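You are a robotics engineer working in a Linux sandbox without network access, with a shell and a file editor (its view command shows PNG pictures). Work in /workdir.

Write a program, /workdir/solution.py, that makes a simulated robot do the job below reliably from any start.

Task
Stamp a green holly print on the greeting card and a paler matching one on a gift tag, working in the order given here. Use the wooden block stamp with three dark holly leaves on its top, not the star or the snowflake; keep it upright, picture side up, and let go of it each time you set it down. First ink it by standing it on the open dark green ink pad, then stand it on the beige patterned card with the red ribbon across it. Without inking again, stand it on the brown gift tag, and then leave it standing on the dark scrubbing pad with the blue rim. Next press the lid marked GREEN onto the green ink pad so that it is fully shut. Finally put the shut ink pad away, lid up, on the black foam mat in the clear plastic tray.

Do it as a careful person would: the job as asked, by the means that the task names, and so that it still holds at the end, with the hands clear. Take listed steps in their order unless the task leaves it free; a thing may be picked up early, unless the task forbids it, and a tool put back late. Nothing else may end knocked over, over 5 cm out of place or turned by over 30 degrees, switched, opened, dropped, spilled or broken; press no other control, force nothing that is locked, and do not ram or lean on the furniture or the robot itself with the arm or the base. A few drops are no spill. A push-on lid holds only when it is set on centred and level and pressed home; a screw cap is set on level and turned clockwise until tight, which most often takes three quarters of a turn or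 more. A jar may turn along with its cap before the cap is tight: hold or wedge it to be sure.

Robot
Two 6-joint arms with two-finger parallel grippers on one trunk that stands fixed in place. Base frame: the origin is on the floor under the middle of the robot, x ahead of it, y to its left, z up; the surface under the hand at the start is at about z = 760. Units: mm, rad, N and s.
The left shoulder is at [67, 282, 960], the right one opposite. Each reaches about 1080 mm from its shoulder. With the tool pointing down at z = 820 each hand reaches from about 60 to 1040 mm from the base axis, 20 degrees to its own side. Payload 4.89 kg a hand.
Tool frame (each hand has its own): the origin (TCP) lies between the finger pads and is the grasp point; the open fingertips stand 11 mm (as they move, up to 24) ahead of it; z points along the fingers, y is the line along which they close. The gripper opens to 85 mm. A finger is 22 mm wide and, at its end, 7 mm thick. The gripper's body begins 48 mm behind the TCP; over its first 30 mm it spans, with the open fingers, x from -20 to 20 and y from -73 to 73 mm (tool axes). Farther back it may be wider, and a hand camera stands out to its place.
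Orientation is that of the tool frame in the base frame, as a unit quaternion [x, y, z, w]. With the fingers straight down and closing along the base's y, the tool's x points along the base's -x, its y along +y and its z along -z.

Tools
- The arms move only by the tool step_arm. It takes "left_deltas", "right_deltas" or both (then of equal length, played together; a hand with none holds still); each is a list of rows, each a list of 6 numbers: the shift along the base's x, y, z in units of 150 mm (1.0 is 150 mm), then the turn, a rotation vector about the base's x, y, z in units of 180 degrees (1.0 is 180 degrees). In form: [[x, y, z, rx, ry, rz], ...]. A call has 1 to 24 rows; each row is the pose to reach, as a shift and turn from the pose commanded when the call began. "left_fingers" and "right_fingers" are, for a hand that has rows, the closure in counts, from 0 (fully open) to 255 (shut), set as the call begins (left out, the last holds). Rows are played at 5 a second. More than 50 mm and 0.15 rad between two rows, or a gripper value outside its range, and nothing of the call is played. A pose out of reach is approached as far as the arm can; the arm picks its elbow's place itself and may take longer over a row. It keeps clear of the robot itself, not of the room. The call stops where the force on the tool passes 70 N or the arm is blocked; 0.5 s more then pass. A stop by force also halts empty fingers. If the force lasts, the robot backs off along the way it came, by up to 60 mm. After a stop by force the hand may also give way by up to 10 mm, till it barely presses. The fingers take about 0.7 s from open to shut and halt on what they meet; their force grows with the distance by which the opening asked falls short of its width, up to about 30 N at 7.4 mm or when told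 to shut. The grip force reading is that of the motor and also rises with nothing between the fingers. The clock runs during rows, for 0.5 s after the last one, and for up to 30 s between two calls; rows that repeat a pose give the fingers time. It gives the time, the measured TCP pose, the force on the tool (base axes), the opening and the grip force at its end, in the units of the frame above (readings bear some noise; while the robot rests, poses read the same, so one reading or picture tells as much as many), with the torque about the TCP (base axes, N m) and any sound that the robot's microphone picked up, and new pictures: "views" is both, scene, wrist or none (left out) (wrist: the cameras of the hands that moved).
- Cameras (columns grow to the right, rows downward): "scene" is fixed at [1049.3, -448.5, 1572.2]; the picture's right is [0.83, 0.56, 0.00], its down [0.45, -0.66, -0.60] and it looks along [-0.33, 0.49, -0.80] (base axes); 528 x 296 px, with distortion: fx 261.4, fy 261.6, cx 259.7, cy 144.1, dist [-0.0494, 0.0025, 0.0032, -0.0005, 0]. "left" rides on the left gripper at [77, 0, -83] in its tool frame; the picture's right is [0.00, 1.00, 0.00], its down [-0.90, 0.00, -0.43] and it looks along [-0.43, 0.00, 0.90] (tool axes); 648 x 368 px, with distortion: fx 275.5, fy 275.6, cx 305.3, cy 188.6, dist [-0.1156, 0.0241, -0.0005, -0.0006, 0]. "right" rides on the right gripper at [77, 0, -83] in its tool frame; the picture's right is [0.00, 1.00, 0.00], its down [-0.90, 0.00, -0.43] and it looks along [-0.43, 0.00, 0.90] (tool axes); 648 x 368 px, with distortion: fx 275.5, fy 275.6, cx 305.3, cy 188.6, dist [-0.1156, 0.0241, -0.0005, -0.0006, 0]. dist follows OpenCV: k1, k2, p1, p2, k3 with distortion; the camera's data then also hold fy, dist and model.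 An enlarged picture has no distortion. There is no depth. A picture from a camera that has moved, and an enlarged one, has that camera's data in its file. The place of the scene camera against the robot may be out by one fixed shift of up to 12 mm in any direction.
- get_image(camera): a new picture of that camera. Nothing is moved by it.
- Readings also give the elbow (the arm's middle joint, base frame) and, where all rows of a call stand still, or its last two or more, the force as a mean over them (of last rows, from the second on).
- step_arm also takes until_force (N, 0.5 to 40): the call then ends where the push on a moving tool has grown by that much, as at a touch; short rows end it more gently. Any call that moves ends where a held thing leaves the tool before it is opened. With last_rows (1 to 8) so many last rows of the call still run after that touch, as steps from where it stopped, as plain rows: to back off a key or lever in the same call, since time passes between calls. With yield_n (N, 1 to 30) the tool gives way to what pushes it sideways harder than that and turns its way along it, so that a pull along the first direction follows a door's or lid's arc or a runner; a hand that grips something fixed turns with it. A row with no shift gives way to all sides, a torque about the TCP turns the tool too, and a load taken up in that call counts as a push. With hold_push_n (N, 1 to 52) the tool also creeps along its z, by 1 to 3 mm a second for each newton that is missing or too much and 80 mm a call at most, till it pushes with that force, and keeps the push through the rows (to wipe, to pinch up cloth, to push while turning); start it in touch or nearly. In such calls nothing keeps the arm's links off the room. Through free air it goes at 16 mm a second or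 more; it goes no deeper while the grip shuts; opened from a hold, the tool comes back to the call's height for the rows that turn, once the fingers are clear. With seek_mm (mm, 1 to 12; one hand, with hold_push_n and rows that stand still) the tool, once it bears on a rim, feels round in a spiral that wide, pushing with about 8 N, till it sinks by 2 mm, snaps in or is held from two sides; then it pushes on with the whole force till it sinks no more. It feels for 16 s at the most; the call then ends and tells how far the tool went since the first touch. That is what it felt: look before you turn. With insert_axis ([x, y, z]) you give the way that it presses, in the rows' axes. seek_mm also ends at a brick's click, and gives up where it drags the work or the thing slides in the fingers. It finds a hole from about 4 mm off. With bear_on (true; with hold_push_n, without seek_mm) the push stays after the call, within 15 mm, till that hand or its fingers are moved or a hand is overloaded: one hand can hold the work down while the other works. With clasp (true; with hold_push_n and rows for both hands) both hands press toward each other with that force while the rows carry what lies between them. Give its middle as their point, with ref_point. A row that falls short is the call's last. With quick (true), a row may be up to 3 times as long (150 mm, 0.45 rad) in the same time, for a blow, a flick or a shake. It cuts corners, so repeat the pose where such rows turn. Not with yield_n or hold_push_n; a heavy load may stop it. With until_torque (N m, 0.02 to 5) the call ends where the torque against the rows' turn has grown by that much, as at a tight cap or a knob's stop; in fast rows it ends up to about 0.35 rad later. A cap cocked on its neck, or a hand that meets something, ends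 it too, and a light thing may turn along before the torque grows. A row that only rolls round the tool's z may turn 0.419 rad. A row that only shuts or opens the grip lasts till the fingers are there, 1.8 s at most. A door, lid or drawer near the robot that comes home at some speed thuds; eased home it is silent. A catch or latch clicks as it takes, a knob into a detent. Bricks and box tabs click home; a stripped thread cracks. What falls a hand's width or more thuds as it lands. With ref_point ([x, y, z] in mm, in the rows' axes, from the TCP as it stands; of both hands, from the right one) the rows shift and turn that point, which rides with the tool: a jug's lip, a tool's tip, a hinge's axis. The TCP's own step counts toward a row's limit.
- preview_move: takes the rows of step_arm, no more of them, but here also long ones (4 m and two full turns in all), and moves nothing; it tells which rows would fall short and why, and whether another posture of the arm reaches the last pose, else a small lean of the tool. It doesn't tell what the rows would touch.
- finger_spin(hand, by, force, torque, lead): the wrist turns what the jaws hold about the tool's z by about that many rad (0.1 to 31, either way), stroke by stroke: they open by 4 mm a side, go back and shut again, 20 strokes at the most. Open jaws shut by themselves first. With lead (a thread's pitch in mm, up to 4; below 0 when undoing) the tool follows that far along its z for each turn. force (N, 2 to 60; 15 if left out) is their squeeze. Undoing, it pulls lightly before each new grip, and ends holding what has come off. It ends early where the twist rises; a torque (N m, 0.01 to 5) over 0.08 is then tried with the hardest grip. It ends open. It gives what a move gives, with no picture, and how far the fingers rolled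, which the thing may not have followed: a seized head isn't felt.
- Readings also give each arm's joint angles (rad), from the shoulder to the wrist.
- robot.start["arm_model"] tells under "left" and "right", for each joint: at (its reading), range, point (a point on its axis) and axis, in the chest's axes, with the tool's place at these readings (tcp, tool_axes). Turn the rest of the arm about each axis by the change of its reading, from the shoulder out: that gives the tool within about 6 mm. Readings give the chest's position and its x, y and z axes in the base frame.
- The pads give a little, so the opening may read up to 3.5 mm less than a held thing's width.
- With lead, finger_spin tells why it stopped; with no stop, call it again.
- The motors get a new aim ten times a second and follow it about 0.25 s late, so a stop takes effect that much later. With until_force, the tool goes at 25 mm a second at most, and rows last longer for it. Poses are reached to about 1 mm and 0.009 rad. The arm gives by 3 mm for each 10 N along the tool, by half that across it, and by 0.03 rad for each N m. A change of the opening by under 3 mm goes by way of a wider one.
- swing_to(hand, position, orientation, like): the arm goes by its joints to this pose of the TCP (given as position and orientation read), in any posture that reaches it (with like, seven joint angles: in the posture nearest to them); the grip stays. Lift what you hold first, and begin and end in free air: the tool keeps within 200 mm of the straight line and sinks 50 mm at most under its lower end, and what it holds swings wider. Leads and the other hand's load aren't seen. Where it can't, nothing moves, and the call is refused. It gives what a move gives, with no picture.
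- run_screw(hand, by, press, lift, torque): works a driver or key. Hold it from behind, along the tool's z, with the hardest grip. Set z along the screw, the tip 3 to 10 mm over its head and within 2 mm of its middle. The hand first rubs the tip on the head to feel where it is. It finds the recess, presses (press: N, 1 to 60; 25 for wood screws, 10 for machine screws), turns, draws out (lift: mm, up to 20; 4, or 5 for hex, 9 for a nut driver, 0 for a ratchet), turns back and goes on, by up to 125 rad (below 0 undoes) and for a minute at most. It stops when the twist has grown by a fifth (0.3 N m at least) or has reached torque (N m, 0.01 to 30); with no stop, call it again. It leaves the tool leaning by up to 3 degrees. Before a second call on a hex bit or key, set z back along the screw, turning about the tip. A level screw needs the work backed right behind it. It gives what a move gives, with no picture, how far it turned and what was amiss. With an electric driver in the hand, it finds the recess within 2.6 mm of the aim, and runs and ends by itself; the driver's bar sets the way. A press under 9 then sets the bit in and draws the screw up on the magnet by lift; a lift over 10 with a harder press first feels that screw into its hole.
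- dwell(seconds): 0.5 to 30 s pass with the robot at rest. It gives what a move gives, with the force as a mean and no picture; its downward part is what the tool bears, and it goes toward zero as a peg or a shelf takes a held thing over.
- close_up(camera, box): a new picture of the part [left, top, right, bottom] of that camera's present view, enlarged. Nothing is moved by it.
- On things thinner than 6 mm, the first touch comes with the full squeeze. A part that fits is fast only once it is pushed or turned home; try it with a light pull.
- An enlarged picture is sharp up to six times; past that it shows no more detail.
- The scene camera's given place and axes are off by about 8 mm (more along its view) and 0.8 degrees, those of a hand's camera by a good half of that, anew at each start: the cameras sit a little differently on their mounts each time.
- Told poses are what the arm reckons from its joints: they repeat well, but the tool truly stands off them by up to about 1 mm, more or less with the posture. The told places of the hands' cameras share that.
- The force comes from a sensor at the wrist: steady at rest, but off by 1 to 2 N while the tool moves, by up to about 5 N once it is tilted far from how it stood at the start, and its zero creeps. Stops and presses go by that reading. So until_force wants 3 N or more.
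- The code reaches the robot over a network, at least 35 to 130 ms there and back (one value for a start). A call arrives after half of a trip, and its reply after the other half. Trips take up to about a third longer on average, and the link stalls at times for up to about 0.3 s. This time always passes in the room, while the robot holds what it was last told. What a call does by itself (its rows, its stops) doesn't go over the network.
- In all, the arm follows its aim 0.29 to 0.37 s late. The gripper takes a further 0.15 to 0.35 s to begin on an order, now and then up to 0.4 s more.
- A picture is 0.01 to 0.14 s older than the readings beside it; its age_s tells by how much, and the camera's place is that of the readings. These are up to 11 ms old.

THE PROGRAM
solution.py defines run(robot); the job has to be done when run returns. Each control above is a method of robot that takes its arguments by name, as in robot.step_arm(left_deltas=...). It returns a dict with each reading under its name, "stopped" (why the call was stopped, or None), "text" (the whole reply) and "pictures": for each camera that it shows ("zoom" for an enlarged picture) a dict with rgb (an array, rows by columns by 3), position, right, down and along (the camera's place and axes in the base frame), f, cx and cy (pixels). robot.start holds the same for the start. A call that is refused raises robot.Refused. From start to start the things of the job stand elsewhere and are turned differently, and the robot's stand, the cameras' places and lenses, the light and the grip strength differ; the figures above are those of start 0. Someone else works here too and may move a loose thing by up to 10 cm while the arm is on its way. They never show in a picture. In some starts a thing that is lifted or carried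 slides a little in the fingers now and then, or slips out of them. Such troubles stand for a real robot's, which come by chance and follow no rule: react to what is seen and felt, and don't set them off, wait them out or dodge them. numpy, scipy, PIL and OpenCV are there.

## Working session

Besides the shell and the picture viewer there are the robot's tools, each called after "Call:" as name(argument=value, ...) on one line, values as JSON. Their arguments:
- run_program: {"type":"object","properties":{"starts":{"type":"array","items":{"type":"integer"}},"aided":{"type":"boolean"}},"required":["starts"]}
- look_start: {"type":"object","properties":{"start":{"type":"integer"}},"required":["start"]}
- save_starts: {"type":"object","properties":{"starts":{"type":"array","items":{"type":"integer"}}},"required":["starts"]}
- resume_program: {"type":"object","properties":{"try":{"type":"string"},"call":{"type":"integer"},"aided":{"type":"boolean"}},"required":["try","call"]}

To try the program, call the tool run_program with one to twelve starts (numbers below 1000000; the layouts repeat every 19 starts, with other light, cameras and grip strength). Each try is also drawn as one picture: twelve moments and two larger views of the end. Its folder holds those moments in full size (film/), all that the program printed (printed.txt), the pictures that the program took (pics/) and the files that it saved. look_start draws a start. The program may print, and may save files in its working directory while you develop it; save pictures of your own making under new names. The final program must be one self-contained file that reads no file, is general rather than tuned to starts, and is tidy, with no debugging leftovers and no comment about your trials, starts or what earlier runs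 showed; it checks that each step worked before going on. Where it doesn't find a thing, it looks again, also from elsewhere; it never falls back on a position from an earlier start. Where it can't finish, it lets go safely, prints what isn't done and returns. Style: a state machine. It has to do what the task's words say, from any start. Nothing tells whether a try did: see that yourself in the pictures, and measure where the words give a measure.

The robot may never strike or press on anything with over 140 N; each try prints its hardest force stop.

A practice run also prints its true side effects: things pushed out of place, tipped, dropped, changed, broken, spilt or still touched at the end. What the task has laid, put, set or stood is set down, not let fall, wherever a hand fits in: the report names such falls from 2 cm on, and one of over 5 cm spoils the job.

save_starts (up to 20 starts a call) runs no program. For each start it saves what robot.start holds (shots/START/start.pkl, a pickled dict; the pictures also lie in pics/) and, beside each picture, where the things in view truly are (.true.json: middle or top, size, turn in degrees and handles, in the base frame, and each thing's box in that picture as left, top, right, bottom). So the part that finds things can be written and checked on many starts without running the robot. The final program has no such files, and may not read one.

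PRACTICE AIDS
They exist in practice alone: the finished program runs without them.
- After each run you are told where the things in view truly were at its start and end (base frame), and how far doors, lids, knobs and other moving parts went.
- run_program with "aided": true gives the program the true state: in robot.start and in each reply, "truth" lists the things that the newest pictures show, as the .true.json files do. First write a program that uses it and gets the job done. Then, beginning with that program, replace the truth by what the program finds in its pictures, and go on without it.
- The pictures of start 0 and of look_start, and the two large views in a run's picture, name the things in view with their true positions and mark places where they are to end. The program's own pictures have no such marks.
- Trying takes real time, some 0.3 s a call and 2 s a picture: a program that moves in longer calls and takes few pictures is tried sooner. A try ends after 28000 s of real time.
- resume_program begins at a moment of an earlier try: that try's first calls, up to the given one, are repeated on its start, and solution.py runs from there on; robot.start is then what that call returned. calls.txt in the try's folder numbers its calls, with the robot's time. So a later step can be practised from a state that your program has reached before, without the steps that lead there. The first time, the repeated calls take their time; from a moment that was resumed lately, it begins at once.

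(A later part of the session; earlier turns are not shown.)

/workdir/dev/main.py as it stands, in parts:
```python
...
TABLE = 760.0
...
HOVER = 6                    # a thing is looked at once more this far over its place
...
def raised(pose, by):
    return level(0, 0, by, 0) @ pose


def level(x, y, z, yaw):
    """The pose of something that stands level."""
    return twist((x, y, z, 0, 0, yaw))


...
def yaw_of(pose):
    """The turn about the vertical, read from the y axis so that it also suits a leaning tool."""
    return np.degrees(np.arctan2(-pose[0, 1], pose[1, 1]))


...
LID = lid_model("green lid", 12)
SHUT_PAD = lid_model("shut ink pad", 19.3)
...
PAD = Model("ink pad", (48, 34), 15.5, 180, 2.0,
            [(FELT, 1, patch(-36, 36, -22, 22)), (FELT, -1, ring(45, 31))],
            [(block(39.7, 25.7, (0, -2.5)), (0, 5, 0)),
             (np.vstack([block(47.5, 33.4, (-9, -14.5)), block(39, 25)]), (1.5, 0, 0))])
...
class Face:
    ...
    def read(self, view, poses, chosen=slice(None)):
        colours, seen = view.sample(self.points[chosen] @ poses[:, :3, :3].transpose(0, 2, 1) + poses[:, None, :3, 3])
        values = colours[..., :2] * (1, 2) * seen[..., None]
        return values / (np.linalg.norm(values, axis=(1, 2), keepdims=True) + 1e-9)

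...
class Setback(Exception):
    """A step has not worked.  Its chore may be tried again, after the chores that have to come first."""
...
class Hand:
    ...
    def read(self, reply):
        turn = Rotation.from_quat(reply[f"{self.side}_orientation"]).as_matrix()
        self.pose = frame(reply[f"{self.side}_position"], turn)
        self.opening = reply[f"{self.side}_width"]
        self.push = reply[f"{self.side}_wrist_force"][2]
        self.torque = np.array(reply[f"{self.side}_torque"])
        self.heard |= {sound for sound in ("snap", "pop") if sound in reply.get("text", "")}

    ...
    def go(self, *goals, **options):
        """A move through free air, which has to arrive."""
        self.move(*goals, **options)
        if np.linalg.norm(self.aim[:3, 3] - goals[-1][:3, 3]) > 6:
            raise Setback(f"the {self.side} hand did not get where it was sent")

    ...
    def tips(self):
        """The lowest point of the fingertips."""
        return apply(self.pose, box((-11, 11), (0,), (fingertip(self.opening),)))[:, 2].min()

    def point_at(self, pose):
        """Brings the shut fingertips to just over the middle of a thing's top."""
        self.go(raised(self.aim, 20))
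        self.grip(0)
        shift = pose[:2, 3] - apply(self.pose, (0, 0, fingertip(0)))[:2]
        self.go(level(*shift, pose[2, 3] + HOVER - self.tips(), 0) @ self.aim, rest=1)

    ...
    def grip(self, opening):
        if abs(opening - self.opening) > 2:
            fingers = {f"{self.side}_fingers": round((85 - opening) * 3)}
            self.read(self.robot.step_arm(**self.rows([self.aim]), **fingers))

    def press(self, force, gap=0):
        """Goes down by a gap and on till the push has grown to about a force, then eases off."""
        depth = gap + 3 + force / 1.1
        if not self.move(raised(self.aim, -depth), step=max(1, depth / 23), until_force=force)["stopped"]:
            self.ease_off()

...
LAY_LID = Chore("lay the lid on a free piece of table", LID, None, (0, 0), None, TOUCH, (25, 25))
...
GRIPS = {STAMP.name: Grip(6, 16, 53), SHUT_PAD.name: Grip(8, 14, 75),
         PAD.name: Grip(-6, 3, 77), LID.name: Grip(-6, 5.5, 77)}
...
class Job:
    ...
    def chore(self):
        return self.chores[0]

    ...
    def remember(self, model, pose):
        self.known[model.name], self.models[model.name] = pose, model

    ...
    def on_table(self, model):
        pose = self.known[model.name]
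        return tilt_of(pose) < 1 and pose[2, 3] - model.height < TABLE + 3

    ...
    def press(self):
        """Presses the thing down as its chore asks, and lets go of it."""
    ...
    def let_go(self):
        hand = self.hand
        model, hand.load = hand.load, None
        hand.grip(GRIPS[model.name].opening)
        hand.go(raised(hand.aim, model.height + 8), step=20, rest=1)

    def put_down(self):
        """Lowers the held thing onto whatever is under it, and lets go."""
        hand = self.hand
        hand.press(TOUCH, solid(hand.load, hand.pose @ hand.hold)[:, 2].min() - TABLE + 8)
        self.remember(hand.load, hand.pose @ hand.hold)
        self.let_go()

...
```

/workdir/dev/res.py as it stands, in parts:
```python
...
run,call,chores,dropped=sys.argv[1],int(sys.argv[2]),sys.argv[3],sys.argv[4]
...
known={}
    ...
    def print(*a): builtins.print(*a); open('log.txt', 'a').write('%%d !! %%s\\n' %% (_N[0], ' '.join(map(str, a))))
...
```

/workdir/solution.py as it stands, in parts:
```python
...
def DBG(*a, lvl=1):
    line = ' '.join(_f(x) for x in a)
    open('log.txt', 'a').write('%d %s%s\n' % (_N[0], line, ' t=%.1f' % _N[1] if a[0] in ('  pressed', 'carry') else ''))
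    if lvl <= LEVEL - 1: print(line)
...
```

```bash
cd /workdir && sed -n 860,1400p dev/main.py
```

```text
            DBG('  not seen', model.name)
            return False
        pose = seen.pose
        if tilt_of(pose) < 1:
            pose = close.at_height(pose, self.support(model, pose) + model.height)
        DBG('  spot', model.name, pose[:3, 3], yaw_of(pose), 'q', seen.quality, 'shown', seen.shown, 'dz', seen.pose[2, 3] - pose[2, 3], 'tilt', tilt_of(pose), TRUTH(model.name, pose))
        self.remember(model, pose)
        self.views[model.name] = wide
        return True

    def support(self, model, pose):
        """The height of what a thing that is seen at this pose stands on."""
        if model.name not in GRIPS:
            return TABLE
        foot = pose[2, 3] - model.height
        tops = [other[2, 3] for kind, other in self.others(model) if within(other, kind.half, pose[:3, 3])]
        return next((top for top in [*sorted(tops, reverse=True), TABLE] if abs(top - foot) < 4.5), max(foot, TABLE))

    def overlook(self, pose, height, turn=0, aside=0):
        """Puts the camera where it has a good view of a place; a held thing stays upright."""
        hand = self.hand
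        lean, beyond = (tilt_of(hand.aim), 70) if hand.load else (0, 15)
        view = tool_pose(*pose[:2, 3], height, hand.bearing(pose) + turn, lean) @ level(-beyond, aside, 0, 0)
        hand.travel(hand.drawn_in(view))

    def find(self, model):
        """Finds a thing: over its last place, then from either side, then from all over the table."""
        if model.name in self.known:
            for height, aside in ((TRAVEL_Z + 10, 0), (TRAVEL_Z + 80, 150), (TRAVEL_Z + 80, -150)):
                self.overlook(self.known[model.name], height, aside=aside)
                if self.spot(model):
                    return self.look_closer(model) if aside else None
        for x, y, z, yaw, lean in LOOKOUTS[self.hand.side]:
            self.hand.travel(tool_pose(x, y, z, yaw, tilt_of(self.hand.aim) if self.hand.load else lean))
            if self.spot(model, everywhere=True):
                return self.look_closer(model)
        raise Setback(f"the {model.name} is not to be seen")

    def look_closer(self, model):
        self.overlook(self.known[model.name], TRAVEL_Z + 10)
        self.spot(model)

    def near_sightings(self, model):
        """Close-ups of a thing from three sides."""
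        sightings, pose = [], self.known[model.name]
        for height, turn in ((TRAVEL_Z, -50), (TRAVEL_Z + 30, 0), (TRAVEL_Z, 50)):
            self.overlook(pose, height, turn)
            wide = self.hand.look()
            if seen := wide.detect(model, pose[:3, 3], 110):
                sightings.append(self.hand.look((wide, solid(model, seen.pose, 8))).fit(model, seen.pose))
        return [seen for seen in sightings if seen.quality > 0.52]

    def clutter(self, view, points, free):
        """How much stands in the way at each point; flat things that are known don't count."""
        clutter = view.clutter(points, free)
        for name in (CARD.name, TAG.name):
            if name in self.known:
                clutter[within(self.known[name], np.add(self.models[name].half, 3), points)] = 0
        return clutter

    def stances(self, view, model, pose, square):
        """The turns at which the hand can hold a thing there, the one with the most room first."""
        bearing = self.hand.bearing(pose)
        turns = [bearing] if square is None else yaw_of(pose) + np.arange(0, 360, square)

        def cost(yaw):
            crowding = 0
            if pose[2, 3] - model.height < TABLE + 10:
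                points = grid(22, 80, 2)
                across = abs(points[..., 1]) - model.half[1]
                weights = np.where(across < 24, abs(points[..., 0]) < 14, 0.25) * (across > 2)
                floor = apply(level(*pose[:2, 3], TABLE + 8, yaw), points)
                crowding = (self.clutter(view, floor, (TABLETOP, WHITE)) * weights).sum() / weights.sum()
            bumps = sum(np.linalg.norm(spot - bump) < 16
                        for spot in finger_spots(model, pose, yaw) for bump in self.bumps)
            DBG('  azimuth', wrap(yaw), crowding, bumps, lvl=3)
            return crowding + abs(wrap(yaw - bearing)) / 1500 + 2 * bumps

        return sorted((yaw for yaw in turns if abs(wrap(yaw - bearing)) < 112), key=cost)

    def free_place(self, model):
        """A bare piece of table near a thing that both hands reach, with room for the thing and the fingers."""
        hand = self.hand
        points = apply(SHARED, grid(*SHARED_HALF, 3))
        maps = []
        for lookout in LOOKOUTS[hand.side][1::-1]:
            hand.travel(tool_pose(*lookout))
            self.views[None] = hand.look()
            maps.append(self.views[None].clutter(points))
        bare = (np.min(maps, axis=0) == 0) & (np.max(maps, axis=0) < 1)
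        for other, pose in self.others(model):
            bare &= ~within(pose, other.half, points)
        bare = cv2.morphologyEx(bare.astype(np.uint8), cv2.MORPH_CLOSE, np.ones((2, 2), np.uint8))
        room = 3 * cv2.distanceTransform(np.pad(bare, 1), cv2.DIST_L2, 5)[1:-1, 1:-1]
        score = np.minimum(room, 80) - 0.03 * np.linalg.norm(points - self.known[model.name][:3, 3], axis=2)
        best = np.unravel_index(score.argmax(), score.shape)
        DBG('  free', points[best], room[best])
        if room[best] < 62:
            raise Setback(f"there is no room on the table for the {model.name}")
        return level(*points[best], 0)

    def destination(self):
        """Where the thing is to stand, by the last sighting of its target."""
        target = self.known[self.chore.target.name] if self.chore.target else self.place
        if self.chore is SHUT:
            offset = (*LID_OFFSETS[self.rim_touches % len(LID_OFFSETS)], SHUT_PAD.height - PAD.height)
            return level(*apply(level(0, 0, 0, self.place_yaw), offset), 0) @ target
        return target @ level(*self.chore.spot, self.chore.thing.height, 0)

    def arrived(self, pose):
        """Whether a thing at this pose stands on the target of the present chore."""
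        target = self.known[self.chore.target.name] if self.chore.target else self.place
        height = pose[2, 3] - self.destination()[2, 3]
        return within(target, self.chore.leeway, pose[:3, 3]) and abs(height) < 5 and tilt_of(pose) < 4

    def on_table(self, model):
        pose = self.known[model.name]
        return tilt_of(pose) < 1 and pose[2, 3] - model.height < TABLE + 3

    def may_be_covered(self, target):
        """Whether the thing of the chore may lie on a target that has been seen before."""
        name = self.chore.thing.name
        if target.name not in self.views or name not in self.known:
            return False
        return name in self.dropped or within(self.known[target.name], target.half, self.known[name][:3, 3])

    def in_haste(self):
        """Ink dries, so the stamp goes from the card to the tag without a new look round."""
        return self.chore is PRINT_TAG and not self.setbacks[PRINT_TAG.text]

    # ------------------------------------------------------------ states

    def begin(self):
        """Starts the next chore, with the other hand out of the way."""
        if not self.chores:
            return self.finish
        if self.in_haste():
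            return self.pick
        if self.chore is PUT_AWAY:
            self.hand = self.hands["right"]
        if self.hand.side in self.surveyed:
            return self.prepare
        for side, hand in self.hands.items():
            if hand is not self.hand:
                hand.travel(tool_pose(*PARKED[side]))
        return self.survey

    def survey(self):
        """Looks over the table, and learns from that how the camera sits on the hand."""
        hand = self.hand
        wanted = [LID, SCRUBBER, PAD, CARD, STAMP, TAG] if hand.side == "left" else [SHUT_PAD, MAT, CARD, TAG]
        hand.mount, hand.table_colour = np.zeros(6), np.zeros(3)
        hand.grip(85)
        views = []
        for lookout in LOOKOUTS[hand.side]:
            hand.travel(tool_pose(*lookout))
            views.append(hand.look())
        samples = [view.sample(grid(250, 300, 8) + (620, 0, TABLE)) for view in views]
        hand.table_colour = np.median(np.vstack([colours[seen] for colours, seen in samples]), axis=0)
        sightings = {model.name: [] for model in wanted}
        for view in views:
            view.colours -= hand.table_colour
            middle = view.camera[:2, 3] + 300 * view.camera[:2, 2]
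            for model in wanted:
                seen = view.detect(model, np.r_[middle, TABLE + model.height], 330, shown=0.85)
                sightings[model.name] += [seen] if seen else []
        for model in wanted:
            if best := best_of(sightings[model.name]):
                self.remember(model, best.view.at_height(best.pose, TABLE + model.height))
            if model.name in self.known:
                near = self.near_sightings(model)
                sightings[model.name] += near
                if len(near) > 1:
                    break
        groups = [(model, sightings[model.name]) for model in wanted if sightings[model.name]]
        if sum(len(found) for _, found in groups) < 5:
            raise Setback("too little of the job is to be seen")
        hand.mount, poses = calibrate(groups)
        for (model, found), pose in zip(groups, poses):
            self.remember(model, pose)
        DBG('mount', hand.mount, [(m.name[:5], len(f), round(float(best_of(f).quality), 2), TRUTH(m.name, p)) for (m, f), p in zip(groups, poses)])
        self.surveyed.add(hand.side)
        return self.prepare

    def prepare(self):
        """Looks from above at the place and the thing of the chore."""
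        chore = self.chore
        self.hand.grip(85)
        for target in (TAG, CARD) if chore is PRINT_CARD else (chore.target,):
            if target and not self.may_be_covered(target):
                self.find(target)
        self.find(chore.thing)
        pose = self.known[chore.thing.name]
        self.views[chore.thing.name].hide([solid(chore.thing, pose, 1)])
        if chore is HAND_OVER and self.on_table(SHUT_PAD) and within(SHARED, SHARED_HALF, pose[:3, 3]):
            return self.tick_off
        if not chore.target:
            self.place = self.free_place(chore.thing)
        elif chore.force == TOUCH and self.arrived(pose):
            return self.check
        return self.pick

    def pick(self):
        """Chooses a grip that reaches both the thing and its place, and takes the thing."""
        chore, hand = self.chore, self.hand
        model, pose = chore.thing, self.known[chore.thing.name]
        if chore is SHUT and not self.on_table(LID):
            raise Setback("the lid cannot be gripped squarely where it lies", first=[LAY_LID])
        stay = model is STAMP and self.arrived(pose)
        lean, yaw, self.place_yaw = self.choose_grip(pose, pose if stay else self.destination())
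        DBG(chore.text, 'lean', lean, 'yaws', wrap(yaw), wrap(self.place_yaw))
        plan = GRIPS[model.name]
        lowest = plan.height if self.on_table(model) else max(plan.height, 0.5)
        over, grip, highest = (level(0, 0, 0, yaw - yaw_of(pose)) @ grip_pose(model, lean, height)
                               for height in (model.height + 12, lowest, plan.highest))
        if not self.in_haste():
            hand.grip(plan.opening)
            hand.travel(pose @ over)
            if not self.still_there(model):
                raise Setback(f"the {model.name} is no longer where it was")
            pose = self.known[model.name]
        try:
            hand.straddle(model, pose @ over, pose @ grip)
            DBG('  straddle', (inverse(pose) @ hand.pose)[2, 3] - grip[2, 3] + lowest)
            if (inverse(pose) @ hand.pose)[2, 3] > highest[2, 3]:
                self.make_room(model, pose @ over)
                raise Setback(f"a finger met something on the way to the {model.name}")
            hand.take_hold(model, pose)
        except Setback:
            self.bumps.extend(finger_spots(model, pose, yaw))
            raise
        self.unsure = tilt_of(pose) > 1
        return self.press if stay else self.carry

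    def make_room(self, model, over):
        """Slides the lid or the shut pad away from what a finger has met beside it."""
        hand = self.hand
        if model in (LID, SHUT_PAD) and self.on_table(model):
            away = hand.free_side()
            hand.go(over, rest=1)
            if self.still_there(model):
                hand.drag(self.known[model.name], FINGER_ROOM * away)

    def choose_grip(self, pose, goal):
        """The least lean, and the best stances, with which the arm reaches both ends of a carry."""
        chore, hand, model = self.chore, self.hand, self.chore.thing
        places = self.stances(self.views[chore.target and chore.target.name], model, goal, chore.square)
        if self.in_haste():
            picks = [yaw_of(hand.aim) + wrap(yaw_of(pose) - yaw_of(hand.aim), 90)]
        else:
            picks = self.stances(self.views[model.name], model, pose, 90 if model is STAMP else 180)
        leans = range(0, 37 if model is STAMP else 25, 6)
        for margin, yaw, place_yaw, lean in itertools.product((12, 2), picks, places, leans):
            ends = [(goal, place_yaw, 0), (pose, yaw, 0)] + [(goal, place_yaw, PAST_LID)] * (chore is SHUT)
            if all(hand.reaches(level(*end[:2, 3], max(end[2, 3] + 22, CARRY_FOOT + model.height), turn)
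                                @ level(ahead, 0, 0, 0) @ grip_pose(model, lean, 6), margin)
                   for end, turn, ahead in ends):
                return lean, yaw, place_yaw
        raise Setback(f"the {model.name} or its place is out of reach", first=[FETCH_PAD] * (chore is SHUT))

    def carry(self):
        """Lifts the thing and takes it, low and level, to just over its place."""
        chore, hand = self.chore, self.hand
        self.listen()
        start = hand.aim
        lift = max(CARRY_FOOT - solid(chore.thing, start @ hand.hold)[:, 2].min(), 0)
        past_print = max(25 - 1.2 * tilt_of(start), 0) if self.unchecked else 0
        hand.move(raised(start, lift), raised(hand.ahead(past_print), lift), step=15, rest=1)
        hand.follow_slide()
        if self.unchecked:
            self.check_print(start)
        for _ in range(3):
            self.goal = self.placed(self.destination())
            end = self.tool_for(raised(self.goal, CARRY_FOOT + chore.thing.height - self.goal[2, 3]))
            way = [end] if chore.thing is STAMP else detour(hand.aim, end, self.known[STAMP.name][:2, 3], 100)
            hand.go(*way, step=35, rest=2)
            hand.follow_slide()
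            if not chore.target:
                return self.set_down
            self.see_target()
            if np.linalg.norm(self.destination()[:2, 3] - self.goal[:2, 3]) < 8:
                self.goal = self.placed(self.destination())
                return self.set_down
        raise Setback(f"the {chore.target.name} does not stay in its place")

    def see_target(self):
        """Sees the target past the held thing, from a little farther on if that hides too much of it."""
        hand, target = self.hand, self.chore.target
        if self.chore is SHUT:
            hand.go(hand.drawn_in(hand.ahead(PAST_LID)), step=15, rest=2)
        if not self.still_there(target):
            self.find(target)

    def placed(self, pose):
        """A destination turned so that the hand comes to it at about the planned turn."""
        hand, square = self.hand, self.chore.square
        yaw = self.place_yaw + (wrap(yaw_of(pose) - self.place_yaw, square) if square else 0)
        in_hand = round((yaw_of(hand.pose @ hand.hold) - yaw_of(hand.pose)) / 90) * 90
        return level(*pose[:3, 3], yaw + in_hand)

    def tool_for(self, pose):
        """The tool's pose that puts the held thing at a pose, as nearly level as the arm and the table allow."""
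        hand = self.hand
        tool = pose @ inverse(hand.hold)
        for _ in range(12):
            if hand.reaches(tool, 1):
                break
            pose = pose @ twist(np.r_[0, 0, 0, -3 * hand.hold[1, :3]])
            tool = pose @ inverse(hand.hold)
        return tool

    def check_print(self, back):
        """Looks at the print from which the stamp has just been lifted; for a blank, it goes back and starts over."""
        chore, self.unchecked = self.unchecked, None
        hand, pose = self.hand, raised(self.known[STAMP.name], -STAMP.height)
        strength = hand.look((hand.look(), apply(pose, block(26, 26)))).print_strength(pose)
        DBG('  print', chore.text, 100 * strength)
        if strength < FAINTEST_PRINT and self.setbacks[chore.text] > 1:
            self.faults.append(f"{chore.text}: no print shows")
        elif strength < FAINTEST_PRINT:
            hand.go(back, step=15)
            self.put_down()
            self.chores.insert(0, chore)
            raise Setback(f"no print shows on the {chore.target.name}", first=[INK] if chore is PRINT_CARD else [])

    def listen(self):
        if self.chore.thing is SHUT_PAD and "pop" in self.hand.heard:
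            raise Setback("the lid has come off the ink pad")

    def set_down(self):
        """Brings the thing to just over its place, and makes up for any slide in the fingers."""
        chore, hand = self.chore, self.hand
        guard = {} if chore.thing is STAMP else {"until_force": 5}
        for _ in range(3):
            tool = self.tool_for(raised(self.goal, HOVER))
            dip = solid(chore.thing, tool @ hand.hold)[:, 2].min() - (self.goal[2, 3] - chore.thing.height + HOVER)
            tool = raised(tool, -dip)
            if hand.move(raised(tool, max(hand.aim[2, 3] - tool[2, 3], 0)), tool, step=20, rest=1, **guard)["stopped"]:
                raise Setback(f"the {chore.thing.name} met something over its place")
            if not hand.follow_slide():
                break
        return self.shut if chore is SHUT else self.press

    def press(self):
        """Presses the thing down as its chore asks, and lets go of it."""
        chore, hand = self.chore, self.hand
        top = self.destination()[2, 3]
        if chore.force == TOUCH or self.unsure or tilt_of(hand.pose @ hand.hold) > 1.2:
            hand.press(TOUCH, (hand.pose @ hand.hold)[2, 3] - top)
            if chore.force > TOUCH:
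                hand.regrip()
        for dab in range(DABS if chore is INK else int(chore.force > TOUCH)):
            if dab:
                hand.regrip()
            hand.bear(chore.force, (hand.pose @ hand.hold)[2, 3] - top)
        pose = hand.pose @ hand.hold
        DBG('  pressed', chore.text, 'early', pose[2, 3] - top, 'tilt', tilt_of(pose))
        if chore.thing is SHUT_PAD and pose[2, 3] < top - 4:
            hand.heard.add("pop")
        self.listen()
        if abs(pose[2, 3] - top) > 5:
            raise Setback(f"the {chore.thing.name} did not come down on its place")
        self.remember(chore.thing, level(*pose[:2, 3], top, yaw_of(pose)))
        self.let_go()
        return self.check

    def shut(self):
        """Feels the lid into its seat and presses it home, with the fingertips if the grip does not do it."""
        hand = self.hand
        hand.heard.clear()
        hand.trim(hand.aim)
        hand.press(TOUCH, HOVER)
        pose = hand.pose @ hand.hold
        DBG('  touch early', pose[2, 3] - self.goal[2, 3], TRUTH(LID.name, pose))
        if pose[2, 3] > self.goal[2, 3] + 2.55:
            self.rim_touches += 1
            raise Setback("the lid came down on the rim of the ink pad")
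        hand.press(SHUT.force)
        DBG('  snap', hand.heard, (hand.pose @ hand.hold)[2, 3] - self.goal[2, 3])
        pose = level(*pose[:2, 3], self.goal[2, 3], yaw_of(pose))
        self.remember(LID, pose)
        self.let_go()
        if hand.heard != {"snap"} and not self.press_from_above(pose):
            self.dropped.add(LID.name)
            raise Setback("the lid has not snapped on", first=[LAY_LID])
        self.remember(SHUT_PAD, pose)
        del self.known[LID.name], self.known[PAD.name]
        return self.check

    def press_from_above(self, pose):
        """Presses on the middle of the lid with the shut fingers; tells whether it went home."""
        hand = self.hand
        hand.heard.clear()
        hand.point_at(pose)
        hand.press(30, HOVER)
        proud = hand.tips() - pose[2, 3]
        DBG('  top press', hand.heard, proud)
        hand.go(raised(hand.aim, 20))
        hand.grip(GRIPS[LID.name].opening)
        return "snap" in hand.heard or proud < 0.6

    def let_go(self):
        hand = self.hand
        model, hand.load = hand.load, None
        hand.grip(GRIPS[model.name].opening)
        hand.go(raised(hand.aim, model.height + 8), step=20, rest=1)

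    def put_down(self):
        """Lowers the held thing onto whatever is under it, and lets go."""
        hand = self.hand
        hand.press(TOUCH, solid(hand.load, hand.pose @ hand.hold)[:, 2].min() - TABLE + 8)
        self.remember(hand.load, hand.pose @ hand.hold)
        self.let_go()

    def check(self):
        """Looks whether the thing stands where it should."""
        chore = self.chore
        model = SHUT_PAD if chore is SHUT else STOWED_PAD if chore is PUT_AWAY else chore.thing
        if not self.still_there(model):
            self.dropped.add(model.name)
            self.find(model)
        if chore is not SHUT and not self.arrived(self.known[model.name]):
            raise Setback(f"the {model.name} does not stand on its place")
        self.unchecked = chore if chore in (PRINT_CARD, PRINT_TAG) else None
        return self.tick_off

    def tick_off(self):
        self.dropped.discard(self.chores.pop(0).thing.name)
        return self.begin

    def recover(self):
        """Goes on with what is still held, or else backs off and starts the chore again."""
        chore, hand = self.chore, self.hand
        hand.settle()
        if hand.lost_at is not None:
            self.remember(chore.thing, level(*hand.lost_at[:2, 3], TABLE + chore.thing.height, 0))
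            self.dropped.add(chore.thing.name)
            hand.lost_at = self.unchecked = None
        if chore.thing is SHUT_PAD and "pop" in hand.heard:
            return self.reopen
        if hand.load:
            return self.carry
        self.back_off()
        return self.begin

    def reopen(self):
        """Takes note that the ink pad is open again, so that its lid is laid aside and pressed on anew."""
        pad = self.known[SHUT_PAD.name]
        if self.hand.load:
            self.put_down()
        self.back_off()
        self.hand.heard.clear()
        self.remember(PAD, raised(pad, PAD.height - SHUT_PAD.height))
        self.remember(LID, self.known.pop(SHUT_PAD.name))
        self.dropped.add(LID.name)
        self.chores[:0] = [LAY_LID, SHUT]
        return self.begin

    def back_off(self):
        hand = self.hand
        hand.grip(np.clip(hand.opening + 6, GRIPS[self.chore.thing.name].opening, 85))
        hand.move(raised(hand.aim, 25), step=10)

    def give_up(self):
        """Sets down what is held where it is."""
        if self.hand.load:
            self.put_down()
        self.back_off()
        return self.finish

    def finish(self):
        for hand in self.hands.values():
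            if hand.aim[2, 3] < TRAVEL_Z + 60:
                hand.move(raised(hand.aim, 30), step=10)
                hand.move(hand.drawn_in(raised(hand.aim, TRAVEL_Z + 80 - hand.aim[2, 3])))
        return None


def run(robot):
    Job(robot).run()
```

```bash
cd /workdir && cat dev/dbg.py; echo ------; cat dev/res.py; echo -----; cat dev/build.sh; ls; ls -d */ | head; ls tries 2>/dev/null | tail -20
```

```text
# ---- development only
LEVEL = 1
_T = {}
_LOG = []
def _f(x):
    if isinstance(x, np.ndarray): return '[' + ' '.join('%.1f' % v if abs(v) > 20 else '%.2f' % v for v in x.ravel()) + ']'
    if isinstance(x, (float, np.floating)): return '%.2f' % x
    return str(x)
def DBG(*a, lvl=1):
    line = ' '.join(_f(x) for x in a)
    open('log.txt', 'a').write('%d %s%s\n' % (_N[0], line, ' t=%.1f' % _N[1] if a[0] in ('  pressed', 'carry') else ''))
    if lvl <= LEVEL - 1: print(line)
_NAMES = {'green lid': 'green ink pad lid', 'shut ink pad': 'green ink pad', 'ink pad': 'green ink pad', 'card': 'acetate card front', 'gift tag': 'kraft gift tag', 'scrubbing pad': 'stamp scrubbing pad', 'foam mat': 'black foam stamping mat'}
def TRUTH(name, pose, full=False):
    t = _T.get(_NAMES.get(name, name))
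    if t and full: return 'err ' + _f(pose[:3, 3] - t['centre']) + ' tilt %.1f true %s' % (tilt_of(pose), t.get('tilt'))
    return 'err ' + _f(pose[:2, 3] - t['centre'][:2]) + ' %.1f' % wrap(yaw_of(pose) - t['yaw'], 90) if t else ''
def DBG_LOOK(hand, picture):
    import pickle
    meta = dict(call=_N[0], picture={k: v for k, v in picture.items() if k != 'rgb'}, side=hand.side, mount=hand.mount, table_colour=hand.table_colour, pose=hand.pose, opening=hand.opening, load=hand.load and hand.load.name, hold=hand.hold, truth=dict(_T))
    with open('looks.pkl', 'ab') as f: pickle.dump(meta, f)
_N = [0, 0]
class _Spy:
    def __init__(s, r):
        s._r = r; s.start = r.start; s.Refused = r.Refused
    def __getattr__(s, n):
        def f(**k):
            _N[0] += 1
            r = getattr(s._r, n)(**k)
            _N[1] = r.get('time', _N[1])
            for t in r.get('truth') or []: _T[t['name']] = t
            if n == 'step_arm':
                sd = 'left' if 'left_deltas' in k else 'right'
                extra = [l for l in r['text'].split('\n') if 'heard' in l or 'reach' in l]
                DBG('    .', sd[0], len(k[sd + '_deltas']), np.array(r[sd + '_position']), np.array(r[sd + '_wrist_force']), r[sd + '_width'], str(r['stopped'] or '')[:90], *extra, lvl=4)
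            return r
        return f
def run(robot):
    import builtins
    global print
    def print(*a): builtins.print(*a); open('log.txt', 'a').write('%d !! %s\n' % (_N[0], ' '.join(map(str, a))))
    Job(_Spy(robot)).run()
def misplace(job, model, goal, gap):
    job.find(model); p=job.known[model.name]; h=job.hand; G=GRIPS[model.name]
    yaw=job.stances(job.views[model.name],model,p,180)[0]
    t=p@level(0,0,0,yaw-yaw_of(p)); over=t@grip_pose(model,0,model.height+12)
    h.grip(G.opening); h.travel(over); h.straddle(model,over,t@grip_pose(model,0,G.height)); h.take_hold(model,p)
    goal=level(*goal[:2],TABLE+model.height,yaw_of(p)+wrap(goal[2]-yaw_of(p),180))
    h.go(raised(h.aim,32)); h.go(raised(goal,38)@inverse(h.hold),step=30); h.go(raised(goal,gap)@inverse(h.hold),rest=2)
    h.load=None; h.grip(G.opening); h.go(raised(h.aim,40)); job.remember(model,goal); job.dropped.add(model.name)
def arm_drop(model, left):
    """next carry of model is dropped so far before its end"""
    orig=Hand.go
    def go(self,*goals,**o):
        if self.load is model and o.get('step')==35:
            Hand.go=orig
            pts=[self.aim,*goals]; a,b=pts[-2:]; d=difference(b,a); n=np.linalg.norm(d[:2])
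            orig(self,*goals[:-1],changed(b,d*min(left/n,1)),step=35)
            self.grip(self.opening+10); self.robot.dwell(seconds=0.5); self.move(raised(self.aim,14)); self.grip(self.opening-24)
            self.robot.get_image(camera=self.side)
            t=_T[_NAMES.get(model.name,model.name)]; print('DROP',left,t['centre'],'tilt',t.get('tilt'))
        return orig(self,*goals,**o)
    Hand.go=go
def state(job,*names):
    job.hand.look(); print('STATE',[(n[:12],_T[n]['centre'],_T[n]['yaw'],_T[n].get('tilt')) for n in names if n in _T])
------
"""usage: res.py RUN CALL 'CHORES' 'dropped names' ['extra code'] -> writes solution.py for resume_program"""
import sys; sys.path.insert(0,'/workdir/dev')
from diag import *
run,call,chores,dropped=sys.argv[1],int(sys.argv[2]),sys.argv[3],sys.argv[4]
L=[m for m in looks(run)]; cal={m['side']:(m['mount'].tolist(),m['table_colour'].tolist()) for m in L if m['call']<=call and abs(m['mount']).max()>0}
T=[m for m in L if m['call']>call][0]['truth']
known={}
for n,model in MODELS.items():
    t=T.get(TN[n])
    if t and n!='foam mat' and (n=='shut ink pad')==(not any(c in chores for c in('SHUT,','INK','PRINT'))) or n in('holly stamp','card','gift tag','scrubbing pad'):
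        known[n]=(*t['centre'][:2],float(t['foot_top_z'][1]) if n=='holly stamp' else TABLE+model.height,t['yaw'])
code='''
def run(robot):
    import builtins
    global print
    def print(*a): builtins.print(*a); open('log.txt', 'a').write('%%d !! %%s\\n' %% (_N[0], ' '.join(map(str, a))))
    spy=_Spy(robot); spy.start={**robot.start,**robot.dwell(seconds=0.5)}
    job=Job(spy); M={m.name:m for m in (STAMP,LID,SHUT_PAD,PAD,CARD,TAG,SCRUBBER,MAT)}
    for side,(m,c) in %r.items():
        job.hands[side].mount,job.hands[side].table_colour=np.array(m),np.array(c); job.surveyed.add(side)
    for n,p in %r.items(): job.remember(M[n],level(*p))
    job.chores=[%s]; job.dropped=set(%r)
    %s
    job.run()
'''%(cal,known,chores,[d for d in dropped.split(',') if d],sys.argv[5] if len(sys.argv)>5 else '')
open('/workdir/solution.py','w').write(open('/workdir/dev/main.py').read()+open('/workdir/dev/dbg.py').read()+code)
print(known.keys())
-----
#!/bin/sh
cd /workdir; cat dev/main.py dev/dbg.py > solution.py; python3 -m py_compile solution.py && echo built
__pycache__
dev
pics
runs
shots
solution.py
start0
view
__pycache__/
dev/
pics/
runs/
shots/
start0/
view/
```

```bash
cd /workdir && ls runs | tail -8; d=$(ls -d runs/053*); echo $d; ls $d; grep -n "DROP 110" $d/log.txt; awk '/DROP 110/{f=1} f' $d/log.txt | cut -c1-190 | head -120; tail -12 solution.py
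```

```text
048_start123
048_start125
048_start126
049_start116
050_start116
051_start116
052_start116
053_start117
runs/053_start117
calls.txt
film
film.png
log.txt
looks.pkl
pics
printed.txt
solution.py
307:291 !! DROP 110 [801.0, -188.0, 769.0] tilt 2
291 !! DROP 110 [801.0, -188.0, 769.0] tilt 2
292     . r 24 [855.2 -292.8 822.7] [0.10 1.00 0.30] 54.00 
292 !! Setback: the shut ink pad slipped out of the fingers
292 recover put the ink pad on the foam mat
294     . r 1 [855.1 -292.6 822.7] [0.40 1.00 0.00] 75.20 
295     . r 3 [855.0 -292.6 848.0] [0.80 1.60 -0.30] 75.20 
295 begin put the ink pad on the foam mat
295 prepare put the ink pad on the foam mat
296     . r 1 [855.0 -292.6 848.1] [0.20 1.50 -0.10] 85.20 
299     . r 7 [844.6 -240.9 885.3] [0.40 0.80 -0.70] 85.20 
300    lean? shut ink pad 0.80 0.80 1.74
301    lean? shut ink pad 0.79 0.78 1.92
301   spot shut ink pad [801.3 -187.8 779.3] 12.50 q 0.79 shown 1.00 dz 2.86 tilt 0.00 err [0.31 0.19] 0.5
301 pick put the ink pad on the foam mat
301   azimuth -11.52 0 0
301   azimuth 12.50 0.53 0
303 put the ink pad on the foam mat lean 0 yaws 12.50 -11.52
304     . r 1 [844.7 -241.0 885.3] [0.70 0.50 -0.70] 75.20 
306     . r 7 [801.2 -187.4 807.7] [0.10 1.70 0.80] 75.20 
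308   still shut ink pad [0.95 -0.14 -0.43] q 0.80 shown 1.00 tilt 0.00 err [1.26 0.05] 0.1
309     . r 10 [802.7 -187.9 805.2] [0.90 1.40 1.30] 75.20 stopped in row 5 (right hand): the force on the tool changed by as much as was asked; the 
310     . r 1 [802.6 -187.8 807.2] [0.10 0.70 -0.10] 75.20 
310   straddle 30.48
311     . r 5 [803.0 -188.3 804.1] [-0.60 0.90 6.30] 76.00 
311   touch side 6.30 [-39.0 4.00 -5.00]
312     . r 2 [802.5 -187.4 807.2] [0.50 1.50 -0.30] 75.20 
314   still shut ink pad [-0.13 -0.01 0.01] q 0.79 shown 1.00 tilt 0.00 err [1.13 0.04] 0.1
315     . r 1 [802.4 -187.4 827.4] [0.30 1.80 0.30] 75.20 
316     . r 1 [802.4 -187.4 827.4] [0.50 1.60 -0.10] 0.00 
317     . r 2 [802.1 -188.7 808.9] [0.70 2.30 0.90] 0.00 
318     . r 13 [801.9 -188.4 804.4] [0.80 0.80 1.50] 0.00 stopped in row 9 (right hand): the force on the tool changed by as much as was asked; the 
319     . r 8 [798.6 -167.9 804.8] [0.90 -0.90 6.20] 0.00 
320     . r 1 [797.3 -167.3 824.5] [0.50 1.10 -0.20] 0.00 
320 !! Setback: a finger met something on the way to the shut ink pad
320 recover put the ink pad on the foam mat
322     . r 1 [797.5 -167.1 824.5] [0.90 1.10 -0.40] 75.60 
323     . r 3 [797.7 -167.2 849.7] [0.20 0.70 -0.10] 75.60 
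323 begin put the ink pad on the foam mat
323 prepare put the ink pad on the foam mat
324     . r 1 [797.8 -167.1 849.7] [-0.20 1.10 0.10] 85.20 
327     . r 5 [816.2 -183.9 885.0] [0.50 1.50 0.10] 85.20 
328    lean? shut ink pad 0.79 0.79 2.63
329    lean? shut ink pad 0.79 0.79 2.03
329   spot shut ink pad [798.2 -166.8 779.3] 12.20 q 0.79 shown 1.00 dz 1.11 tilt 0.00 err [1.21 0.15] 0.2
329 pick put the ink pad on the foam mat
329   azimuth -11.52 0 0
329   azimuth 12.20 0.29 0
331 put the ink pad on the foam mat lean 0 yaws 12.20 -11.52
332     . r 1 [816.2 -183.8 885.1] [0.60 1.50 0.30] 75.20 
333     . r 4 [798.0 -166.7 808.2] [0.80 0.80 0.40] 75.20 
335   still shut ink pad [0.49 -0.14 -0.31] q 0.83 shown 1.00 tilt 0.00 err [1.70 0.01] -0.1
336     . r 10 [798.8 -166.6 785.1] [0.60 1.20 0.60] 75.20 
336   straddle 8.38
337     . r 1 [799.3 -167.2 785.1] [0.70 1.40 0.70] 68.40 
339   hold shut ink pad q 0.70 vs centred [-1.04 0.15 0.45] err [1.76 0.05] -0.9
340     . r 2 [798.6 -166.5 790.7] [0.30 0.70 0.00] 68.40 
341     . r 1 [798.9 -166.9 790.7] [0.70 1.20 0.30] 68.40  heard: pop
342   slide [0.02 0.13 0.01] like 0.99 err [1.34 0.31 5.12] tilt 0.1 true 2
342 carry put the ink pad on the foam mat t=628.1
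342 !! Setback: the lid has come off the ink pad
342 recover put the ink pad on the foam mat
343 reopen put the ink pad on the foam mat
344     . r 20 [799.0 -166.8 786.4] [1.10 1.30 1.00] 68.40 stopped in row 7 (right hand): the force on the tool changed by as much as was asked; the 
345     . r 1 [799.0 -166.8 786.4] [1.10 0.90 0.00] 75.20  heard: snap
346     . r 3 [799.0 -166.9 813.9] [0.70 1.00 -0.20] 75.20 
347     . r 1 [799.0 -166.8 814.0] [0.70 0.90 0.10] 81.20 
348     . r 3 [798.6 -166.7 838.8] [0.30 1.30 0.30] 81.20 
348 begin lay the lid on a free piece of table
348 prepare lay the lid on a free piece of table
349     . r 1 [798.6 -166.7 838.8] [0.60 1.60 0.20] 85.20 
351     . r 4 [813.8 -161.6 884.6] [0.40 1.20 -0.30] 85.20 
352    lean? green lid 0.81 0.81 2.08
353    lean? green lid 0.81 0.81 1.63
353   spot green lid [798.1 -166.8 781.9] 12.08 q 0.81 shown 1.00 dz 0.00 tilt 0.00 err [0.09 0.18] 0.1
354     . r 8 [700.0 -160.1 999.9] [1.50 0.40 0.80] 85.20 
356     . r 9 [559.8 -20.3 1000.2] [1.40 0.70 0.50] 85.20 
357   free [579.0 162.0 760.0] 80.95
357 pick lay the lid on a free piece of table
357   azimuth 47.67 0.00 0
357   azimuth 12.08 0.50 0
359 lay the lid on a free piece of table lean 0 yaws 12.08 47.67
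360     . r 1 [559.8 -20.3 1000.2] [1.00 0.50 0.40] 77.20 
362     . r 12 [798.1 -166.6 810.3] [0.40 1.20 0.30] 77.20 
364   still green lid [0.14 -0.01 0.10] q 0.74 shown 1.00 tilt 0.00 err [0.23 0.17] 0.2
365     . r 10 [797.9 -166.6 787.5] [0.20 1.00 0.20] 77.20 
365   straddle 0.88
366     . r 1 [797.9 -166.6 787.5] [0.50 1.00 0.00] 68.00 
368   hold green lid q 0.68 vs centred [-0.33 0.16 -0.02] err [0.45 -0.29] 0.2
369     . r 2 [797.5 -166.5 792.7] [0.80 0.70 -0.80] 68.00 
370     . r 1 [797.5 -166.5 792.5] [0.70 0.90 -0.80] 68.00 
371   slide [0.05 0.12 0.03] like 0.99 err [-0.01 -0.16 -1.22] tilt 0.3 true 2
371 carry lay the lid on a free piece of table t=656.4
372     . r 4 [797.9 -166.4 815.6] [1.10 1.20 -0.50] 68.00 
373   slide [0.05 0.13 0.03] like 0.99 err [0.39 -0.06 -0.13] tilt 0.3 true 2
375     . r 15 [578.5 162.1 815.5] [0.90 0.80 -0.70] 68.00 
376   slide [0.01 0.18 -0.06] like 0.98 err [0.75 0.68 -0.28] tilt 0.2 true 2
376 set_down lay the lid on a free piece of table
378     . r 4 [578.8 161.9 787.4] [0.50 0.80 1.50] 68.00 stopped in row 4 (right hand): the force on the tool changed by as much as was asked; the 
378 !! Setback: the green lid met something over its place
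378 recover lay the lid on a free piece of table
379 carry lay the lid on a free piece of table t=665.5
380     . r 4 [578.6 162.0 815.6] [0.40 0.90 -1.00] 68.00 
381   slide [0.01 0.17 -0.06] like 0.98 err [0.85 0.57 -0.17] tilt 0.2 true 2
383     . r 3 [578.6 162.0 815.6] [0.30 1.20 -1.10] 68.00 
384   slide [0.02 0.16 -0.05] like 0.98 err [0.84 0.57 -0.16] tilt 0.2 true 2
384 set_down lay the lid on a free piece of table
386     . r 4 [579.0 161.8 787.2] [1.00 1.40 1.30] 68.00 stopped in row 4 (right hand): the force on the tool changed by as much as was asked; the 
386 !! Setback: the green lid met something over its place
386 recover lay the lid on a free piece of table
387 carry lay the lid on a free piece of table t=672.0
388     . r 4 [578.5 161.9 815.6] [0.60 0.70 -0.70] 68.00 
389   slide [0.02 0.16 -0.06] like 0.98 err [0.74 0.46 -0.16] tilt 0.2 true 2
391     . r 3 [577.9 161.3 815.2] [0.80 1.00 -0.50] 68.00 
392   slide [0.01 0.18 -0.06] like 0.98 err [0.15 0.88 -0.58] tilt 0.2 true 2
392 set_down lay the lid on a free piece of table
394     . r 4 [578.1 161.7 786.8] [0.70 1.00 0.30] 68.00 stopped in row 4 (right hand): the force on the tool changed by as much as was asked; the 
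394 !! Setback: the green lid met something over its place
394 recover lay the lid on a free piece of table
395 carry lay the lid on a free piece of table t=678.8
396     . r 4 [577.8 161.7 816.2] [1.10 1.30 -1.50] 68.00 
    job=Job(spy); M={m.name:m for m in (STAMP,LID,SHUT_PAD,PAD,CARD,TAG,SCRUBBER,MAT)}
    for side,(m,c) in {'left': ([0.01361876332606555, 1.129961893830283, 12.011819072660169, -0.4260896016940828, -0.08875746389057673, 0.5834994642375033], [4.79562520980835, 0.09985708445310593, -0.22338329255580902]), 'right': ([1.5978328203225662, -2.6775152227713845, 3.994305134156245, -0.2994202071902482, -0.34784023338173586, 0.04664759398050043], [4.70858097076416, 0.11515022814273834, -0.22999794781208038])}.items():
        job.hands[side].mount,job.hands[side].table_colour=np.array(m),np.array(c); job.surveyed.add(side)
    for n,p in {'holly stamp': (560.0, 23.0, 799.0, 7.0), 'shut ink pad': (584.0, 183.0, 779.3, -23.0), 'card': (895.0, -81.0, 761.0, -137.0), 'gift tag': (725.0, 49.0, 760.4, 134.0), 'scrubbing pad': (561.0, 22.0, 775.0, -172.0)}.items(): job.remember(M[n],level(*p))
    job.remember(MAT,level(855,-285,776,167)); job.dropped=set([])
    job.hand=job.hands["right"]
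    for left in (70,90,110,130,150):
        job.setbacks.clear(); job.bumps.clear(); arm_drop(SHUT_PAD,left); job.chores=[PUT_AWAY]; job.run(); state(job,"green ink pad","green ink pad lid","clear plastic tray")
        if job.chores: return
        job.chores=[HAND_OVER]; job.run()
    job.chores=[]
    job.run()
```

```bash
cd /workdir && grep -h "top press" runs/*/log.txt | awk '{$1=""; print}' | sort | uniq -c | sort -rn | head -20; grep -h "  straddle" runs/04[78]*/log.txt | awk '{print $3}' | sort -n | awk '{a[NR]=$1} END{print NR, a[1], a[int(NR/4)], a[int(NR/2)], a[int(3*NR/4)], a[NR]}'; grep -l "pop" runs/*/log.txt | tr '\n' ' '
```

```text
      1  top press {'snap'} -0.37
153 -0.12 5.80 6.20 7.18 8.38
runs/014_start2/log.txt runs/021_start2/log.txt runs/053_start117/log.txt 
```

```bash
cd /workdir && cp dev/main.py dev/main_v5.py && python3 - <<'EOF'
p='dev/main.py'
s=open(p).read()
old=s[s.index('        pose = level(*pose[:2, 3], self.goal[2, 3], yaw_of(pose))\n        self.remember(LID, pose)'):s.index('    def let_go(self):')]
new='''        self.remember(LID, level(*pose[:2, 3], self.goal[2, 3], yaw_of(pose)))
        self.let_go()
        return self.secure

    def secure(self):
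        """Makes sure that the lid is home."""
        pose = self.known[LID.name]
        if self.hand.heard != {"snap"} and not self.press_from_above(pose):
            self.dropped.add(LID.name)
            raise Setback("the lid has not snapped on", first=[LAY_LID])
        self.remember(SHUT_PAD, pose)
        del self.known[LID.name], self.known[PAD.name]
        return self.check

    def press_from_above(self, pose):
        """Presses on the middle of the lid with the shut fingers; tells whether it went home."""
        hand = self.hand
        hand.heard.clear()
        hand.point_at(pose)
        hand.press(30, HOVER)
        proud = hand.tips() - pose[2, 3]
        DBG('  top press', hand.heard, proud)
        hand.go(raised(hand.aim, 20))
        hand.grip(GRIPS[LID.name].opening)
        return "snap" in hand.heard or -3 < proud < 0.6

    def leave_on(self):
        """A lid that meets the table early has brought the pad along, so it is pressed instead of laid aside."""
        self.put_down()
        pose = self.known[LID.name]
        self.remember(LID, level(*pose[:2, 3], TABLE + SHUT_PAD.height, yaw_of(pose)))
        self.hand.heard.clear()
        self.chores.pop(0)
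        return self.secure

'''
s=s.replace(old,new)
s=s.replace('''        """Feels the lid into its seat and presses it home, with the fingertips if the grip does not do it."""''','''        """Feels the lid into its seat and presses it home."""''')
s=s.replace('''rest=1, **guard)["stopped"]:
                raise Setback(f"the {chore.thing.name} met something over its place")''','''rest=1, **guard)["stopped"]:
                if chore is LAY_LID:
                    return self.leave_on
                raise Setback(f"the {chore.thing.name} met something over its place")''')
s=s.replace('''        lowest = plan.height if self.on_table(model) else max(plan.height, 0.5)
''','''        lowest = plan.height if self.on_table(model) else max(plan.height, 0.5)
        if model is SHUT_PAD and model.name in self.dropped:
            lowest += 2         # it may have fallen on something thin
''')
open(p,'w').write(s)
EOF
cat > dev/strip.py <<'EOF'
"""writes the final solution.py: main.py without its development lines"""
import re
lines=[l for l in open('/workdir/dev/main.py').read().split('\n') if not re.match(r'\s*DBG(_LOOK)?\(',l)]
src='\n'.join(lines)
assert 'DBG' not in src and 'TRUTH' not in src
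compile(src,'solution.py','exec')
print([i+1 for i,l in enumerate(lines) if len(l)>120], len(lines))
open('/workdir/solution.py','w').write(src)
EOF
python3 dev/res.py 048_start117 315 'PUT_AWAY' '' 'job.remember(MAT,level(855,-285,776,167)); job.hand=job.hands["right"]
    for left in (110,130,150,100,120):
        job.setbacks.clear(); job.bumps.clear(); arm_drop(SHUT_PAD,left); job.chores=[PUT_AWAY]; job.run(); state(job,"green ink pad","green ink pad lid","clear plastic tray")
        if job.chores: return
        job.chores=[HAND_OVER]; job.run()
    job.chores=[]'; python3 -m py_compile solution.py
```

```text
dict_keys(['holly stamp', 'shut ink pad', 'card', 'gift tag', 'scrubbing pad'])
```

Call:
resume_program(try="048_start117", call=315, aided=true)

```text
start 117: the program ran to its end; ended at 937 s after 669 calls; force stops 0; side effects: gold border was pushed out of place; picture: runs/054_start117/film.png
truly, at the start (base frame, mm): holly stamp middle [731.0, 241.0, 772.0], turned 7.0 degrees; green ink pad middle [913.0, 200.0, 768.0], turned -13.0 degrees; acetate card front middle [895.0, -82.0, 761.0], turned -137.0 degrees; kraft gift tag middle [725.0, 49.0, 760.0], turned 134.0 degrees; stamp scrubbing pad middle [561.0, 22.0, 767.0], turned -172.0 degrees; black foam stamping mat middle [855.0, -285.0, 770.0], turned -103.0 degrees; felt ink blender middle [582.0, 350.0, 793.0], turned -90.0 degrees; stamping platform lid middle [730.0, 390.0, 780.0], turned to -0.2 degrees (shut 0.0, open 115.0); greeting cling stamp middle [725.0, 390.0, 775.0], turned -90.0 degrees; eraser middle [580.0, 440.0, 766.0], turned -70.0 degrees; cream gift tag middle [585.0, -140.0, 760.0], turned 7.0 degrees; stamping platform middle [730.0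, 390.0, 772.0], turned -90.0 degrees; scalloped stamp block middle [430.0, -150.0, 772.0], turned -90.0 degrees; embossing machine crank middle [775.0, 556.0, 906.0], turned to 0.0 degrees (shut 0.0, open 360.0); snowflake stamp middle [450.0, 350.0, 772.0], turned -90.0 degrees; star stamp middle [450.0, 250.0, 772.0], turned -90.0 degrees
truly, at the end (base frame, mm): holly stamp middle [560.0, 23.0, 787.0], turned 7.0 degrees; green ink pad middle [579.0, 162.0, 768.0], turned 48.0 degrees; acetate card front middle [898.0, -77.0, 761.0], turned -139.0 degrees; kraft gift tag middle [729.0, 79.0, 760.0], turned 139.0 degrees; stamp scrubbing pad middle [561.0, 22.0, 767.0], turned -172.0 degrees; black foam stamping mat middle [856.0, -284.0, 770.0], turned -103.0 degrees; green ink pad lid middle [579.0, 162.0, 773.0], turned 48.0 degrees; square stamp block middle [690.0, 165.0, 766.0], turned -99.0 degrees; star stamp middle [450.0, 250.0, 772.0], turned -90.0 degrees; felt ink blender middle [582.0, 350.0, 793.0], turned -90.0 degrees; snowflake stamp middle [450.0, 350.0, 772.0], turned -90.0 degrees; eraser middle [580.0, 440.0, 766.0], turned -70.0 degrees; silver gem sticker middle [735.0, -32.0, 761.0], turned 7.0 degrees; gem sticker sheet middle [728.0, -39.0, 760.0], turned -55.0 degrees; silver gem sticker middle [728.0, -41.0, 761.0], turned 67.0 degrees; gold border sticker middle [744.0, -30.0, 760.0], turned -55.0 degrees
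truly, parts that move: stamping platform lid turns from 0 (shut) to 115 (open) degrees: -0.2 at the start, -0.2 to -0.2 on the way, -0.2 at the end; embossing machine crank turns from 0 (shut) to 360 (open) degrees: 0 at the start, 0 to 0 on the way, 0 at the end; seal press lever turns from 24 (shut) to 0 (open) degrees: 24 at the start, 24 to 24 on the way, 24 at the end
DROP 110 [801.0, -178.0, 770.0] tilt 2
Setback: the shut ink pad slipped out of the fingers
Setback: a finger met something on the way to the shut ink pad
STATE [('green ink pa', [852.0, -285.0, 784.0], -14.0, 0), ('green ink pa', [852.0, -285.0, 789.0], -14.0, 0), ('clear plasti', [870.0, -288.0, 775.0], -104.0, 0)]
DROP 130 [803.0, -169.0, 770.0] tilt 2
Setback: the shut ink pad slipped out of the fingers
Setback: a finger met something on the way to the shut ink pad
STATE [('green ink pa', [851.0, -285.0, 784.0], -13.0, 0), ('green ink pa', [851.0, -285.0, 789.0], -13.0, 0), ('clear plasti', [871.0, -288.0, 775.0], -104.0, 0)]
DROP 150 [804.0, -154.0, 770.0] tilt 2
Setback: the shut ink pad slipped out of the fingers
STATE [('green ink pa', [855.0, -285.0, 784.0], -13.0, 0), ('green ink pa', [855.0, -285.0, 789.0], -13.0, 0), ('clear plasti', [871.0, -288.0, 775.0], -104.0, 0)]
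DROP 100 [799.0, -176.0, 769.0] tilt 1
Setback: the shut ink pad slipped out of the fingers
Setback: a finger met something on the way to the shut ink pad
STATE [('green ink pa', [853.0, -285.0, 784.0], -13.0, 0), ('green ink pa', [853.0, -285.0, 789.0], -13.0, 0), ('clear plasti', [871.0, -288.0, 775.0], -104.0, 0)]
DROP 120 [800.0, -179.0, 768.0] tilt 0
Setback: the shut ink pad slipped out of the fingers
Setback: a finger met something on the way to the shut ink pad
STATE [('green ink pa', [857.0, -284.0, 784.0], -13.0, 0), ('green ink pa', [857.0, -284.0, 789.0], -13.0, 0), ('clear plasti', [871.0, -288.0, 775.0], -104.0, 0)]
```

```bash
cd /workdir && python3 dev/res.py 048_start117 315 'PUT_AWAY' '' 'job.remember(MAT,level(855,-285,776,167)); job.hand=job.hands["right"]; job.reopen(); job.hand.go(raised(job.hand.aim,10))'; python3 -m py_compile solution.py
```

```text
dict_keys(['holly stamp', 'shut ink pad', 'card', 'gift tag', 'scrubbing pad'])
```

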